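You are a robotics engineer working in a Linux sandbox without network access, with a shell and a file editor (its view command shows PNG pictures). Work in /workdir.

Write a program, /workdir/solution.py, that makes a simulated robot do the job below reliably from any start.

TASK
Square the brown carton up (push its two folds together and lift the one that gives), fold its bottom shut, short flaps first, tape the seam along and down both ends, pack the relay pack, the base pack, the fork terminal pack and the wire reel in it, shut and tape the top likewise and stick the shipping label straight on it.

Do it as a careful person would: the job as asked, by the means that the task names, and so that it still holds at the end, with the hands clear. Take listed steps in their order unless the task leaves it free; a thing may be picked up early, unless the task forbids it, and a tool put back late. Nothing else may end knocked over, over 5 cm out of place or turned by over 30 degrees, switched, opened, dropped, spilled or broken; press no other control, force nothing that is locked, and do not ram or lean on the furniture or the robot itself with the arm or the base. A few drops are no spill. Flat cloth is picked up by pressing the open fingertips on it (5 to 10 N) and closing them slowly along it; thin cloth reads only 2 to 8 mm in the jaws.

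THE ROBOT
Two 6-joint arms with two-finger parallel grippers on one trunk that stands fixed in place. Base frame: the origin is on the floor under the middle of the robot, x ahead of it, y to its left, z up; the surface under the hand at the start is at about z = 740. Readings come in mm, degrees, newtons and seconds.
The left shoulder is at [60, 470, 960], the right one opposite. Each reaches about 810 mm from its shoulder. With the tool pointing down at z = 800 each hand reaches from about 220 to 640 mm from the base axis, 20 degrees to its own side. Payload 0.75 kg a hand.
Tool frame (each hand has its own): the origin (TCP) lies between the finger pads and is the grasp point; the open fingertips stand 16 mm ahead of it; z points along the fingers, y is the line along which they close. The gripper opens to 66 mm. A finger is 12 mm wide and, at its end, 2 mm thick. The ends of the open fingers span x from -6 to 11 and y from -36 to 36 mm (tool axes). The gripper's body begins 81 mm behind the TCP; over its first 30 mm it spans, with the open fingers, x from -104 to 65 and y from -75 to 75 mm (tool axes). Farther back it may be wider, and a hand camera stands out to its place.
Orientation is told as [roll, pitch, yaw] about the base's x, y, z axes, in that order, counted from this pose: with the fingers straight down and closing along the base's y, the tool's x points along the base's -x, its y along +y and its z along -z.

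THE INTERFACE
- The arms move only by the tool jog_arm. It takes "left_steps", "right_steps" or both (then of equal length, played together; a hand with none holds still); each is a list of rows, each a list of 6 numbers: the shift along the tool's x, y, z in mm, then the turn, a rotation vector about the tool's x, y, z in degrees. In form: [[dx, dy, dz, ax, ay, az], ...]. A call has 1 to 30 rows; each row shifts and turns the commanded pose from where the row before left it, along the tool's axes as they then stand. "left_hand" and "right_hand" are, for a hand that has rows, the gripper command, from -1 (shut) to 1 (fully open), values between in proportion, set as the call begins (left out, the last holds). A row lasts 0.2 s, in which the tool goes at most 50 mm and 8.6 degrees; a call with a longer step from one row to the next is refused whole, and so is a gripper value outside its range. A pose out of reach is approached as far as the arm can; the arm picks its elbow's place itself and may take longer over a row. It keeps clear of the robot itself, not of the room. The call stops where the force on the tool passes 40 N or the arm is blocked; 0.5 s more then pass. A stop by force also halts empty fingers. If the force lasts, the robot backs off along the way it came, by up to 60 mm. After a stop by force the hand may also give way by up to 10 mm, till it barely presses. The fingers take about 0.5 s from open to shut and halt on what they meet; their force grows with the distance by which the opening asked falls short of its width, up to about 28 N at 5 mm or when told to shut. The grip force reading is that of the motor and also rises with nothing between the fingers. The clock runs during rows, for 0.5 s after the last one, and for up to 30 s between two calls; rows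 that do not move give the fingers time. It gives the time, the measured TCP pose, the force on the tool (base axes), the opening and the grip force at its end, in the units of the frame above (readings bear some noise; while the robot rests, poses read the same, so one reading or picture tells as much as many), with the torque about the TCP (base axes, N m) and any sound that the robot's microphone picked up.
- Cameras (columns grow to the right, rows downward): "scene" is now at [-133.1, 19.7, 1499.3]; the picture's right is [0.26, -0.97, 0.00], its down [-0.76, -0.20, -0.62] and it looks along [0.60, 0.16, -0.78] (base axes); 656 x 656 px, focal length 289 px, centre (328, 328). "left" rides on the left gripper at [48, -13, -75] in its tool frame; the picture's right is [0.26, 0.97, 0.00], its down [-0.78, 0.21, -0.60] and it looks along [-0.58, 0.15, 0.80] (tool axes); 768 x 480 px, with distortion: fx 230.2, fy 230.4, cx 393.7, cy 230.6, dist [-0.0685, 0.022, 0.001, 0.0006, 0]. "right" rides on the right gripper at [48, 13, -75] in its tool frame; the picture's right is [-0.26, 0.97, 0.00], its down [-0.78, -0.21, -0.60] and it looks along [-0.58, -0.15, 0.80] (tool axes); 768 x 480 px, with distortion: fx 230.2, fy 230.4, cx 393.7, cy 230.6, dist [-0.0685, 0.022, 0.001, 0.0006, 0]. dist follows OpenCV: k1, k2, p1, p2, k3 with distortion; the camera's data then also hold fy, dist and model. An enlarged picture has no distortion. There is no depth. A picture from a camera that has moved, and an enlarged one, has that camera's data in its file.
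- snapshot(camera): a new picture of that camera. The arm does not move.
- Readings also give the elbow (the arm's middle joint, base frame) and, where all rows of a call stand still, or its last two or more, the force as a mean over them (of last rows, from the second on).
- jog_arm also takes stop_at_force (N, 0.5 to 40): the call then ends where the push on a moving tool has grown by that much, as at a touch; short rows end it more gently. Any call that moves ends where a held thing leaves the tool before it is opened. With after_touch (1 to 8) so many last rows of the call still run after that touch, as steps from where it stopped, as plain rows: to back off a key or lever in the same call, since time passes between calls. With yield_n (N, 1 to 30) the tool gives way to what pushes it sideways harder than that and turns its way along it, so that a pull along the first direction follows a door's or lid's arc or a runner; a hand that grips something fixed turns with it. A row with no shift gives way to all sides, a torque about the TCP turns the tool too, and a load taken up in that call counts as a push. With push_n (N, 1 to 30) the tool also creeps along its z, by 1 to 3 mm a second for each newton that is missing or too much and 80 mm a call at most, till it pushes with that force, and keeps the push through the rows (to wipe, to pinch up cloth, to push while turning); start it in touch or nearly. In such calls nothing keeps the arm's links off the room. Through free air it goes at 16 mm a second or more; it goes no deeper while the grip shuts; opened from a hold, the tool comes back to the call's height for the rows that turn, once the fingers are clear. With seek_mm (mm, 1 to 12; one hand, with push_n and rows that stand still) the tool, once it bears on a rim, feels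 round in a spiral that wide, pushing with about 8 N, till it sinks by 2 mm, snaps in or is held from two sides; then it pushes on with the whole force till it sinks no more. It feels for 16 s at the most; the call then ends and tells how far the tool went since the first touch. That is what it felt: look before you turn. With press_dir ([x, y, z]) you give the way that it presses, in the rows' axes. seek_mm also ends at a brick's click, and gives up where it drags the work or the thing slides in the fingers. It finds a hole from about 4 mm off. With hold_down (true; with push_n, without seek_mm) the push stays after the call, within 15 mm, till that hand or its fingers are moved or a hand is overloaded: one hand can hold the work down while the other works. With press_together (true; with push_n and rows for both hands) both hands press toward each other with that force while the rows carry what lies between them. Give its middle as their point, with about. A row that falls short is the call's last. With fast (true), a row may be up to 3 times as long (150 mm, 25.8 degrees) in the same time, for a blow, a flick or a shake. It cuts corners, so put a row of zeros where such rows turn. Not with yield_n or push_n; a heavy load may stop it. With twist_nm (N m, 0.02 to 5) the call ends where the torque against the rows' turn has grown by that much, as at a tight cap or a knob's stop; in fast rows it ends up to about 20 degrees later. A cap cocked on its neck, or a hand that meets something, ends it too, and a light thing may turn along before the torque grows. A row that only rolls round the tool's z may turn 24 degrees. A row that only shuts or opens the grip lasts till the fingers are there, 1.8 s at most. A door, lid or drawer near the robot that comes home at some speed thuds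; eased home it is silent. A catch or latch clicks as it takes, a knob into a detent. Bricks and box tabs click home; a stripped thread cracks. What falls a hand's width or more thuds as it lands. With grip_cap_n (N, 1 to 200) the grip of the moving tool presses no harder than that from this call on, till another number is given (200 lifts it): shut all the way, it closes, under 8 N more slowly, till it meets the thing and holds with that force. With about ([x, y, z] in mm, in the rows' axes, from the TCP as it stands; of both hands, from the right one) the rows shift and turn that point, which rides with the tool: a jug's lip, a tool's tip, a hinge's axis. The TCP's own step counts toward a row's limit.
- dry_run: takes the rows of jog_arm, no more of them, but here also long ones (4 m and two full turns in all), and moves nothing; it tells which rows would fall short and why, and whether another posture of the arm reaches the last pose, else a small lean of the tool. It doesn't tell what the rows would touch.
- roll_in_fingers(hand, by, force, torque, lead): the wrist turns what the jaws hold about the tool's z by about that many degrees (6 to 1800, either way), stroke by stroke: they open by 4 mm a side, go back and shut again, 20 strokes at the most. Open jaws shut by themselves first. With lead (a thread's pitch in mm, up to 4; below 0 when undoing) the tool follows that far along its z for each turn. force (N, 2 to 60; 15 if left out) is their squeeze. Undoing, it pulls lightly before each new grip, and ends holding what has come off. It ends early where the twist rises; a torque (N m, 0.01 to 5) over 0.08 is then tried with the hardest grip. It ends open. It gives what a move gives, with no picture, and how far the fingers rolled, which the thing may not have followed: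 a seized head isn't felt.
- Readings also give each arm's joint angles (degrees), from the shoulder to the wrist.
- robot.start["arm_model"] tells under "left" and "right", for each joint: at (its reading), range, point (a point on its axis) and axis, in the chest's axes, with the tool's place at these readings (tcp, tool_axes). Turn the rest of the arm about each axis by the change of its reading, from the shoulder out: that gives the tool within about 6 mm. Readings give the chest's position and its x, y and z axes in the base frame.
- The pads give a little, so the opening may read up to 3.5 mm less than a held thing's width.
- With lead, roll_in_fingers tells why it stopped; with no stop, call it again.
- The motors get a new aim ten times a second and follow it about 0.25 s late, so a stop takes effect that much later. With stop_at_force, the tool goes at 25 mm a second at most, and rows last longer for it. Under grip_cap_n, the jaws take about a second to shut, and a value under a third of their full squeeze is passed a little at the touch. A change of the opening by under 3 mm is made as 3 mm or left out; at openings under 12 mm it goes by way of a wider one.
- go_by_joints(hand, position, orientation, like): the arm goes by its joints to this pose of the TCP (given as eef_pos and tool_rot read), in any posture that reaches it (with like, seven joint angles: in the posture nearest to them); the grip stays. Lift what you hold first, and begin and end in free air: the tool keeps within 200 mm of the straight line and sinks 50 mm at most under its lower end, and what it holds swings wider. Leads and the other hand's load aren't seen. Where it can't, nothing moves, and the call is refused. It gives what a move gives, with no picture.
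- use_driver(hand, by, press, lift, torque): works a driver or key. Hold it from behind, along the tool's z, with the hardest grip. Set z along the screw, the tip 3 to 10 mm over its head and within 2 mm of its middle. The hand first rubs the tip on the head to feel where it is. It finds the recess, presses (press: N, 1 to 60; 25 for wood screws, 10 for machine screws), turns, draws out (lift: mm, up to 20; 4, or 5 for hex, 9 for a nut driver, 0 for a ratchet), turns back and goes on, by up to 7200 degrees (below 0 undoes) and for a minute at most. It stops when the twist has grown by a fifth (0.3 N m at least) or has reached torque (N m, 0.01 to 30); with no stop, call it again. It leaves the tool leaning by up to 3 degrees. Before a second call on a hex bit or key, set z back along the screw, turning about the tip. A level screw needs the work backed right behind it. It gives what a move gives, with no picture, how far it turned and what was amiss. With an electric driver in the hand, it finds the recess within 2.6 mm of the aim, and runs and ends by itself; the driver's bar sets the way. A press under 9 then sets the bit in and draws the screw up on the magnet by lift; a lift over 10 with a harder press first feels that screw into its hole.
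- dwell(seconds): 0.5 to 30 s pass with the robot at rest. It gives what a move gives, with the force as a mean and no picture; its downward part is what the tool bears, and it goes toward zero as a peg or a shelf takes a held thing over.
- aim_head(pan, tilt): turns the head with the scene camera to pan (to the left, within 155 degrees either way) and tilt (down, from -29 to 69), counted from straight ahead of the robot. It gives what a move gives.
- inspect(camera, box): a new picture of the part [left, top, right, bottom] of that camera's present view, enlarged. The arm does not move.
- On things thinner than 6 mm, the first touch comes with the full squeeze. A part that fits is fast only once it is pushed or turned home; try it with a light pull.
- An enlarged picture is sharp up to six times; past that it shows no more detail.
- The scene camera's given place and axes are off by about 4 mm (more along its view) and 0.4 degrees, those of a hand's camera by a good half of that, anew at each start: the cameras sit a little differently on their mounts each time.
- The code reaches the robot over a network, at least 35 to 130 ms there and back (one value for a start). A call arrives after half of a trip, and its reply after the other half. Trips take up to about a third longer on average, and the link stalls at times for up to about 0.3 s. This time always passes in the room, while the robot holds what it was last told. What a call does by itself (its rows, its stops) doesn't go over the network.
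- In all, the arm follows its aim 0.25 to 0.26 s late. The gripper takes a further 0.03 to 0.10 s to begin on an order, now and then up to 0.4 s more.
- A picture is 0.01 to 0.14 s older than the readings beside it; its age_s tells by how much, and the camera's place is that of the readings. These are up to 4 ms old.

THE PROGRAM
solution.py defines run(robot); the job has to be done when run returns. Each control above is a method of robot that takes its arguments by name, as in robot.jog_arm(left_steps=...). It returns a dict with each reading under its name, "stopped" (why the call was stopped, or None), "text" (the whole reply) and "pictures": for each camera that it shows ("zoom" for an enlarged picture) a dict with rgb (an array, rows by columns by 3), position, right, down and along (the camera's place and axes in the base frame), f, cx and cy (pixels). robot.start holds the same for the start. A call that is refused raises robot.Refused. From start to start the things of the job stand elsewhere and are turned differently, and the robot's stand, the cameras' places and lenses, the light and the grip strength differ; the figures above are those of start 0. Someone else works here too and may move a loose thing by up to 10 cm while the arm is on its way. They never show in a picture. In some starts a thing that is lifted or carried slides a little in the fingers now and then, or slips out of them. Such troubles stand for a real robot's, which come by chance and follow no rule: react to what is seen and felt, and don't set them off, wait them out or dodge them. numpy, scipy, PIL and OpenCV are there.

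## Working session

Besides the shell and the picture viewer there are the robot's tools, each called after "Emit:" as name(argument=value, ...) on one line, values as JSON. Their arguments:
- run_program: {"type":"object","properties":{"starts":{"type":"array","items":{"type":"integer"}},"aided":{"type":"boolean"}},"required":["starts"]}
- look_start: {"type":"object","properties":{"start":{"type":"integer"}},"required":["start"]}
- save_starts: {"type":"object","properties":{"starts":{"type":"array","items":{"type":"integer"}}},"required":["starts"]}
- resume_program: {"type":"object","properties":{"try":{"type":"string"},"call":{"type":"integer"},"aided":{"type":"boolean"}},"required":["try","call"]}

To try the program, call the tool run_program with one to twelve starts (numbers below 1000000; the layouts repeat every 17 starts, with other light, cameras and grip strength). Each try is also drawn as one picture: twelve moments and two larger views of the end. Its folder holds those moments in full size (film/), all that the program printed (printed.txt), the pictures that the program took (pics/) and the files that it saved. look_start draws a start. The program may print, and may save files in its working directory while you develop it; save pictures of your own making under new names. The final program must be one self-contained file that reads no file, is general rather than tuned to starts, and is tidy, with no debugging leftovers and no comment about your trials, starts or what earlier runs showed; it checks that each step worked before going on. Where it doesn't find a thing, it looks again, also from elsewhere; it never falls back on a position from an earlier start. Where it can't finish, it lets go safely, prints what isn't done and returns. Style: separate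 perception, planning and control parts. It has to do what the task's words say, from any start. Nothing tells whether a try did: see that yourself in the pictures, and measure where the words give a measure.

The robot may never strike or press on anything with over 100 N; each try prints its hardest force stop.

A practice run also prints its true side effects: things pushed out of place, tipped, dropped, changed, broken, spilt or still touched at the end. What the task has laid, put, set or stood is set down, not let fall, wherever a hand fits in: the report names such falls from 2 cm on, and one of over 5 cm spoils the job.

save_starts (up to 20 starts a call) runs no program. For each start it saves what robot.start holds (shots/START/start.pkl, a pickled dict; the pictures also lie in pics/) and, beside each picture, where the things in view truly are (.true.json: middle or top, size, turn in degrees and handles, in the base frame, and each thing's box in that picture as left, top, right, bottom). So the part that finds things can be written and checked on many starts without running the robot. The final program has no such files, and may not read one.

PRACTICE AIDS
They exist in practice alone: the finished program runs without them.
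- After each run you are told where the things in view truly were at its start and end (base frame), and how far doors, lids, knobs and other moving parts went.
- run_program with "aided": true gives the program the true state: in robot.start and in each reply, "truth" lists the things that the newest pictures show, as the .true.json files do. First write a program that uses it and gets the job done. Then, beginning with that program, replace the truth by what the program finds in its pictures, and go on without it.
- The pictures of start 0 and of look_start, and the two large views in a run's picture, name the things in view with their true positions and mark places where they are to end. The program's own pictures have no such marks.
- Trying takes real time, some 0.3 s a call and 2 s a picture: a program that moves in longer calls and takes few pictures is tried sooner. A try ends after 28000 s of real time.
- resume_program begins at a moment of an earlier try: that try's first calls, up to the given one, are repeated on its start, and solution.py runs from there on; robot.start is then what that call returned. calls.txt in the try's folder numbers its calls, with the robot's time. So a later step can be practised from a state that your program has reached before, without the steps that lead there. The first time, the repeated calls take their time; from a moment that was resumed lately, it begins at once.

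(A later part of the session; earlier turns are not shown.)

```bash
cd /workdir && for r in 033 034 050 051 052 053 057; do echo "#### $r"; cat runs/${r}_*/solution.py | grep -v '^import\|^from\|^def run\|try:\|finally' | cut -c5-250 | head -32; done
```

```text
#### 033
b=resumed(robot,'029',71)
    go=lambda L,**kw:go2(b,L,**kw)
    S=SF(b);sg={'left':-1,'right':1};print(S[:3,3])
    def P(h,y,z,t): s=sg[h];return {h:S@tip((15,s*y,z),axes((0,-s*cs(t)[0],-cs(t)[1]),x=(0,0,-1)))}
    def lg(h,a,r,t): return P(h,79-r*cs(a)[1],186+r*cs(a)[0],t)
    def N(y,z,t):
        R=axes((0,-cs(t)[0],-cs(t)[1]),x=(1,0,0));return {'right':S@tip(A(15,y,z)+34*A(0,cs(t)[1],-cs(t)[0]),R)}
    def ng(a,r,t): return N(79-r*cs(a)[1],184+r*cs(a)[0],t)
    go([lg('left',-25,150,45)|ng(-25,130,70),P('left',100,195,25)|ng(-25,70,55),P('left',76,195,25)|ng(-2,52,50)],grip={'right':66,'left':55})
    go([ng(a,50+a*.1,50+a*.2)|P('left',np.interp(a,(0,20,45,90),(76,60,62,76)),195,25) for a in (0,10,20,30,45,60,75,90)],v=8,tag='r90')
    go([N(14,166,68)|P('left',100,200,25),N(14,164,68)|lg('left',-20,75,25),N(14,164,68)|lg('left',-2,64,25)],v=12,tag='swap');b.zoom(A(385,-50,880),450,'a0')
    for aa in ((0,10),(20,),(30,),(45,),(60,75,90)): go([lg('left',a,64-a*.15,25+a*.15)|N(np.interp(a,(0,30,50,90),(14,2,2,12)),164,68) for a in aa],v=8,tag=f'{aa[-1]}')
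    b.zoom(A(385,-50,880),450,'a1');print(b.n)
#### 034
b=resumed(robot,'033',83)
    go=lambda L,**kw:go2(b,L,**kw)
    S=SF(b);sg={'left':-1,'right':1};print(S[:3,3])
    def L(y,z,t,x=15): return {'left':S@tip((x,y,z),axes((0,cs(t)[0],-cs(t)[1]),x=(0,0,-1)))}
    go([L(-15,186,22),L(14,186,18)],v=6,tag='over')
    go([L(14,166,18)],v=6,tag='press')
    go([{'right':T((-10,-30,90))@b.cmd['right']}]);b.zoom(A(385,-50,880),450,'a0')
    b.move(right=T((350,-420,1050),DOWN));b.pic('right')
    t=b.truth['red tape gun'];G=T(t['centre'],rz(t['yaw']))
    H0=T((-46,-17,-8),DOWN);H=T((-46,-17,-8),ry(-39)@DOWN)
    b.move(right=[G@T((0,0,90))@H0,G@H0],grip={'right':55},v=15)
    b.move(grip={'right':0},wait=6,grip_cap_n=14)
    b.move(right=G@T((0,0,260))@H0,v=10)
    b.move(grip={'right':0},wait=3,grip_cap_n=200);print(b.n)
    d=S[:3,0]
    for x,z in ((-150,120),(-122,120),(-122,188),(0,188),(122,188),(122,120)):
        print(x,z,[(phi,round(margin(q[0])) if (q:=ik('right',gunpose(ap(S,(x,0,z)),d,phi)@H)) else None) for phi in (-60,-40,-20,0,20,40,60,80)])
    M=gunpose(ap(S,(-100,120,260)),d,0)@H
    b.play({'right':jpath('right',b.q('right'),ik('right',M)[0])});b.show('up');b.zoom(A(385,-100,980),700,'a1');b.carton();print(b.n,b.truth['red tape gun'])
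#### 050
b=resumed(robot,'044',120)
    S,_,st,L,flip=setup(b);d=S[:3,0];H=T((-54.9,-16.5,-15.7),rv((10,-29.2,-4.9))@DOWN)
    def g(x,z,phi,y,yaw=0):
        q=ik('right',gunpose(ap(S,(x,y,z)),rz(yaw)@d,phi)@H)[0]
        return fk('right',q-A(0,1.3,1.2,0,0,0))
    s=[1]
    def trial(z,phi,y,yaw=0,x0=-70):
        s[0]*=-1
        with contextlib.redirect_stdout(io.StringIO()):
            b.move(right=g(x0+20*s[0],z,phi,y,yaw),v=8,w=3);r=b.move(right=g(x0-20*s[0],z,phi,y,yaw),v=8)
        t=b.truth['red tape gun'];N=SF(b);G=inv(N)@b.at('right')@inv(H);c=ap(inv(N),t['centre']);v=c-ap(inv(N),t['handles'][0]);ph=math.degrees(math.atan2(v[0],-v[2]))+10.5
        print(z,phi,y,yaw,'dir',-s[0],[l[7:] for l in r['text'].split('\n') if l.startswith('heard')],'read',np.round(ap(G,ROLLER)),'true',np.round(c+1.52*v-78.2*G[:3,1]),t['tilt'],'ph',round(ph),'M',round(float(np.array(b.r['right_moment'])@S[:3
    for y in (8,12,16,20,24,28,32,16): trial(180,-55,y)
    for yaw in (8,16,24,-8,-16,-24): trial(180,-55,8,yaw)
    for z in (186,189,192,195,180,180): trial(z,-55,6)
    flip(g(-50,195,-8,-4),20)
    for phi in (-8,-8,0,10,20,28): trial(182,phi,-6-phi*.15)
#### 051
b=resumed(robot,'046',148)
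    go=lambda L,**kw:go2(b,L,**kw)
    t=[t for e in b.log[:92] for t in e['r'].get('truth',[]) if t['name']=='red tape gun'][-1];G=T(t['centre'],rz(t['yaw']));print(t['centre'],t['yaw'])
    H0=T((-50,-17,-10),DOWN)
    b.play({'right':jpath('right',best_q('right',b.cmd['right'],b.q('right')),ik('right',G@T((0,0,220))@H0)[0])})
    b.move(right=G@T((0,0,130))@H0,v=15);b.move(right=G@H0,v=6,tag='down');print(b.truth['red tape gun'])
    b.move(grip={'right':50},wait=3);b.move(right=G@T((-50,0,220))@H0);print(b.truth['red tape gun'])
    b.move(left=T((0,20,80))@b.cmd['left']);b.pic('scene');S=SF(b);print(b.n)
    def two(K,y,roll=0): return {h:K@tip((0,s*y,0),ry(roll)@axes((0,-s,0),x=(0,0,-1))) for h,s in (('left',-1),('right',1))}
    K=S@T((0,0,128))
    for a in (-135,-90,-45,0,45,90,135): print(a,[np.round(ik(h,m)[0]).astype(int).tolist() for h,m in two(K,78,a).items()])
#### 052
b=resumed(robot,'051',156)
    go=lambda L,**kw:go2(b,L,**kw)
    S=SF(b)
    def two(K,y,roll=0,t=0): return {h:K@tip((0,s*y,0),rx(s*t)@ry(roll)@axes((0,-s,0),x=(0,0,-1))) for h,s in (('left',-1),('right',1))}
    K=S@T((0,0,120))
    pre=two(K@T((0,0,130)),150,-15,35)
    b.play({h:jpath(h,best_q(h,b.cmd[h],b.q(h)),ik(h,pre[h])[0]) for h in HANDS},grip={'left':66,'right':66})
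    go([two(K@T((0,0,8)),115,-15)],v=15,tag='pre');b.zoom(A(400,-60,880),600,'a0')
    go([two(K@T((0,0,8)),58,-15)],v=5,tag='sq');b.zoom(A(400,-60,880),600,'a1')
    K2=T((400,-40,740+235),rz(170))
    go([two(K@T((0,0,50)),58,-15),two(K2,58,-15)],v=10,tag='up');b.zoom(A(400,-60,880),600,'a2')
    go([two(K2,58,-15-a) for a in (45,90)],v=10,tag='90');b.zoom(A(400,-60,880),600,'a3')
    go([two(K2,58,-15-a) for a in (135,180)],v=10,tag='180');b.zoom(A(400,-60,880),600,'a4')
    K3=T((400,-40,740+66),rz(170))
    go([two(K3@T((0,0,60)),58,-195,5),two(K3,58,-195,15)],v=8,tag='down');b.zoom(A(400,-60,880),600,'a5')
    go([two(K3,100,-195,15),two(K3@T((0,0,150)),170,-195,35)],v=10,tag='off');b.zoom(A(400,-60,880),600,'a6');b.carton();print(b.n)
#### 053
b=resumed(robot,'052',171)
    go=lambda L,**kw:go2(b,L,**kw)
    B=BF(b)
    def two(y,z,t): return {h:B@tip((0,s*y,z),axes((0,-s*cs(t)[1],-cs(t)[0]),x=(0,-s,0))) for h,s in (('left',1),('right',-1))}
    def arc(a,r,t): return two(77+r*cs(a)[1],108+r*cs(a)[0],t)
    pre=two(70,240,20)
    b.play({h:jpath(h,best_q(h,b.cmd[h],b.q(h)),ik(h,pre[h])[0]) for h in HANDS},grip={'left':66,'right':66})
    go([two(55,210,20),two(55,160,20)],v=15,tag='pre');b.zoom(A(400,-60,880),600,'a0')
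    go([arc(a,52,20-a*.1) for a in range(0,61,15)],v=8);go([arc(a,52,20-a*.1) for a in range(75,121,15)],v=8,tag='out');b.zoom(A(400,-60,880),600,'a1')
    up=[arc(a,52,15) for a in (90,60,30,15)]
    go(up,v=12)
    for i in range(3):
        go([arc(a,52,20-a*.1) for a in range(45,121,15)],v=10);go(up,v=12)
    go([arc(a,52,20-a*.1) for a in range(45,121,15)],v=10);b.call('dwell',seconds=20);go(up,v=12)
    go([two(150,300,20)]);b.zoom(A(400,-60,880),600,'a2');print(b.n)
    b.pic('scene')
    for k in ('relay pack','base pack','fork terminal pack','wire reel'): print(b.truth[k])
#### 057
b=resumed(robot,'051',156)
    B=BF(b);t=b.truth['shipping label']
    L=T(t['centre'],rz(t['yaw']+90))
    def st(tag): t=b.truth['shipping label'];print(tag,ap(inv(B),t['centre']),t['yaw'],t['tilt'],t['foot_top_z'],t['n']==b.n,b.r['left_opening'],ap(inv(B),b.at('left')[:3,3]))
    def R(a,s=-1): return axes((cs(a)[0],0,-cs(a)[1]),x=(0,s,0))
    P=lambda x,z,a=25:B@T((x,38,178+z),R(a))
    print(ik('left',P(-30,120)),ik('left',P(-50,-70)))
    M=L@T((-110,0,70),R(25))
    b.play({'left':jpath('left',best_q('left',b.cmd['left'],b.q('left')),ik('left',T((0,0,80))@M)[1])},grip={'left':40})
    b.move(left=[M,L@T((-100,0,8),R(25))],v=10,tag='pre');print(b.q('left'))
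    b.move(left=L@T((-56,0,8),R(25)),v=6,tag='in')
    b.move(grip={'left':0},wait=8,grip_cap_n=10);st('shut');b.pic('left','h0')
    b.move(left=[L@T((-70,0,45),R(25)),L@T((-110,0,120),R(25))],v=6,tag='lift');st('lift')
    c=ap(B,(0,30,180))
    b.move(left=[T((-60,0,150))@b.cmd['left'],P(-30,120)],v=15);st('above');b.zoom(c,400,'a0');print(b.n)
    for i,(x,z) in enumerate(((-30,75),(-36,55),(-44,35),(-47,18))):
        b.move(left=P(x,z),v=4);st(z)
    b.zoom(c,400,'a1');b.pic('left','h1');print(b.n)
    b.move(grip={'left':8},wait=4);st('open');b.pic('left','h2')
    b.move(left=P(-85,35),v=4);st('back');b.zoom(c,400,'a2');b.pic('left','h3')
    b.move(left=[P(-110,100),T((50,150,0))@P(-110,150)],v=10);st('away');b.zoom(c,400,'a3');print(b.n)
```

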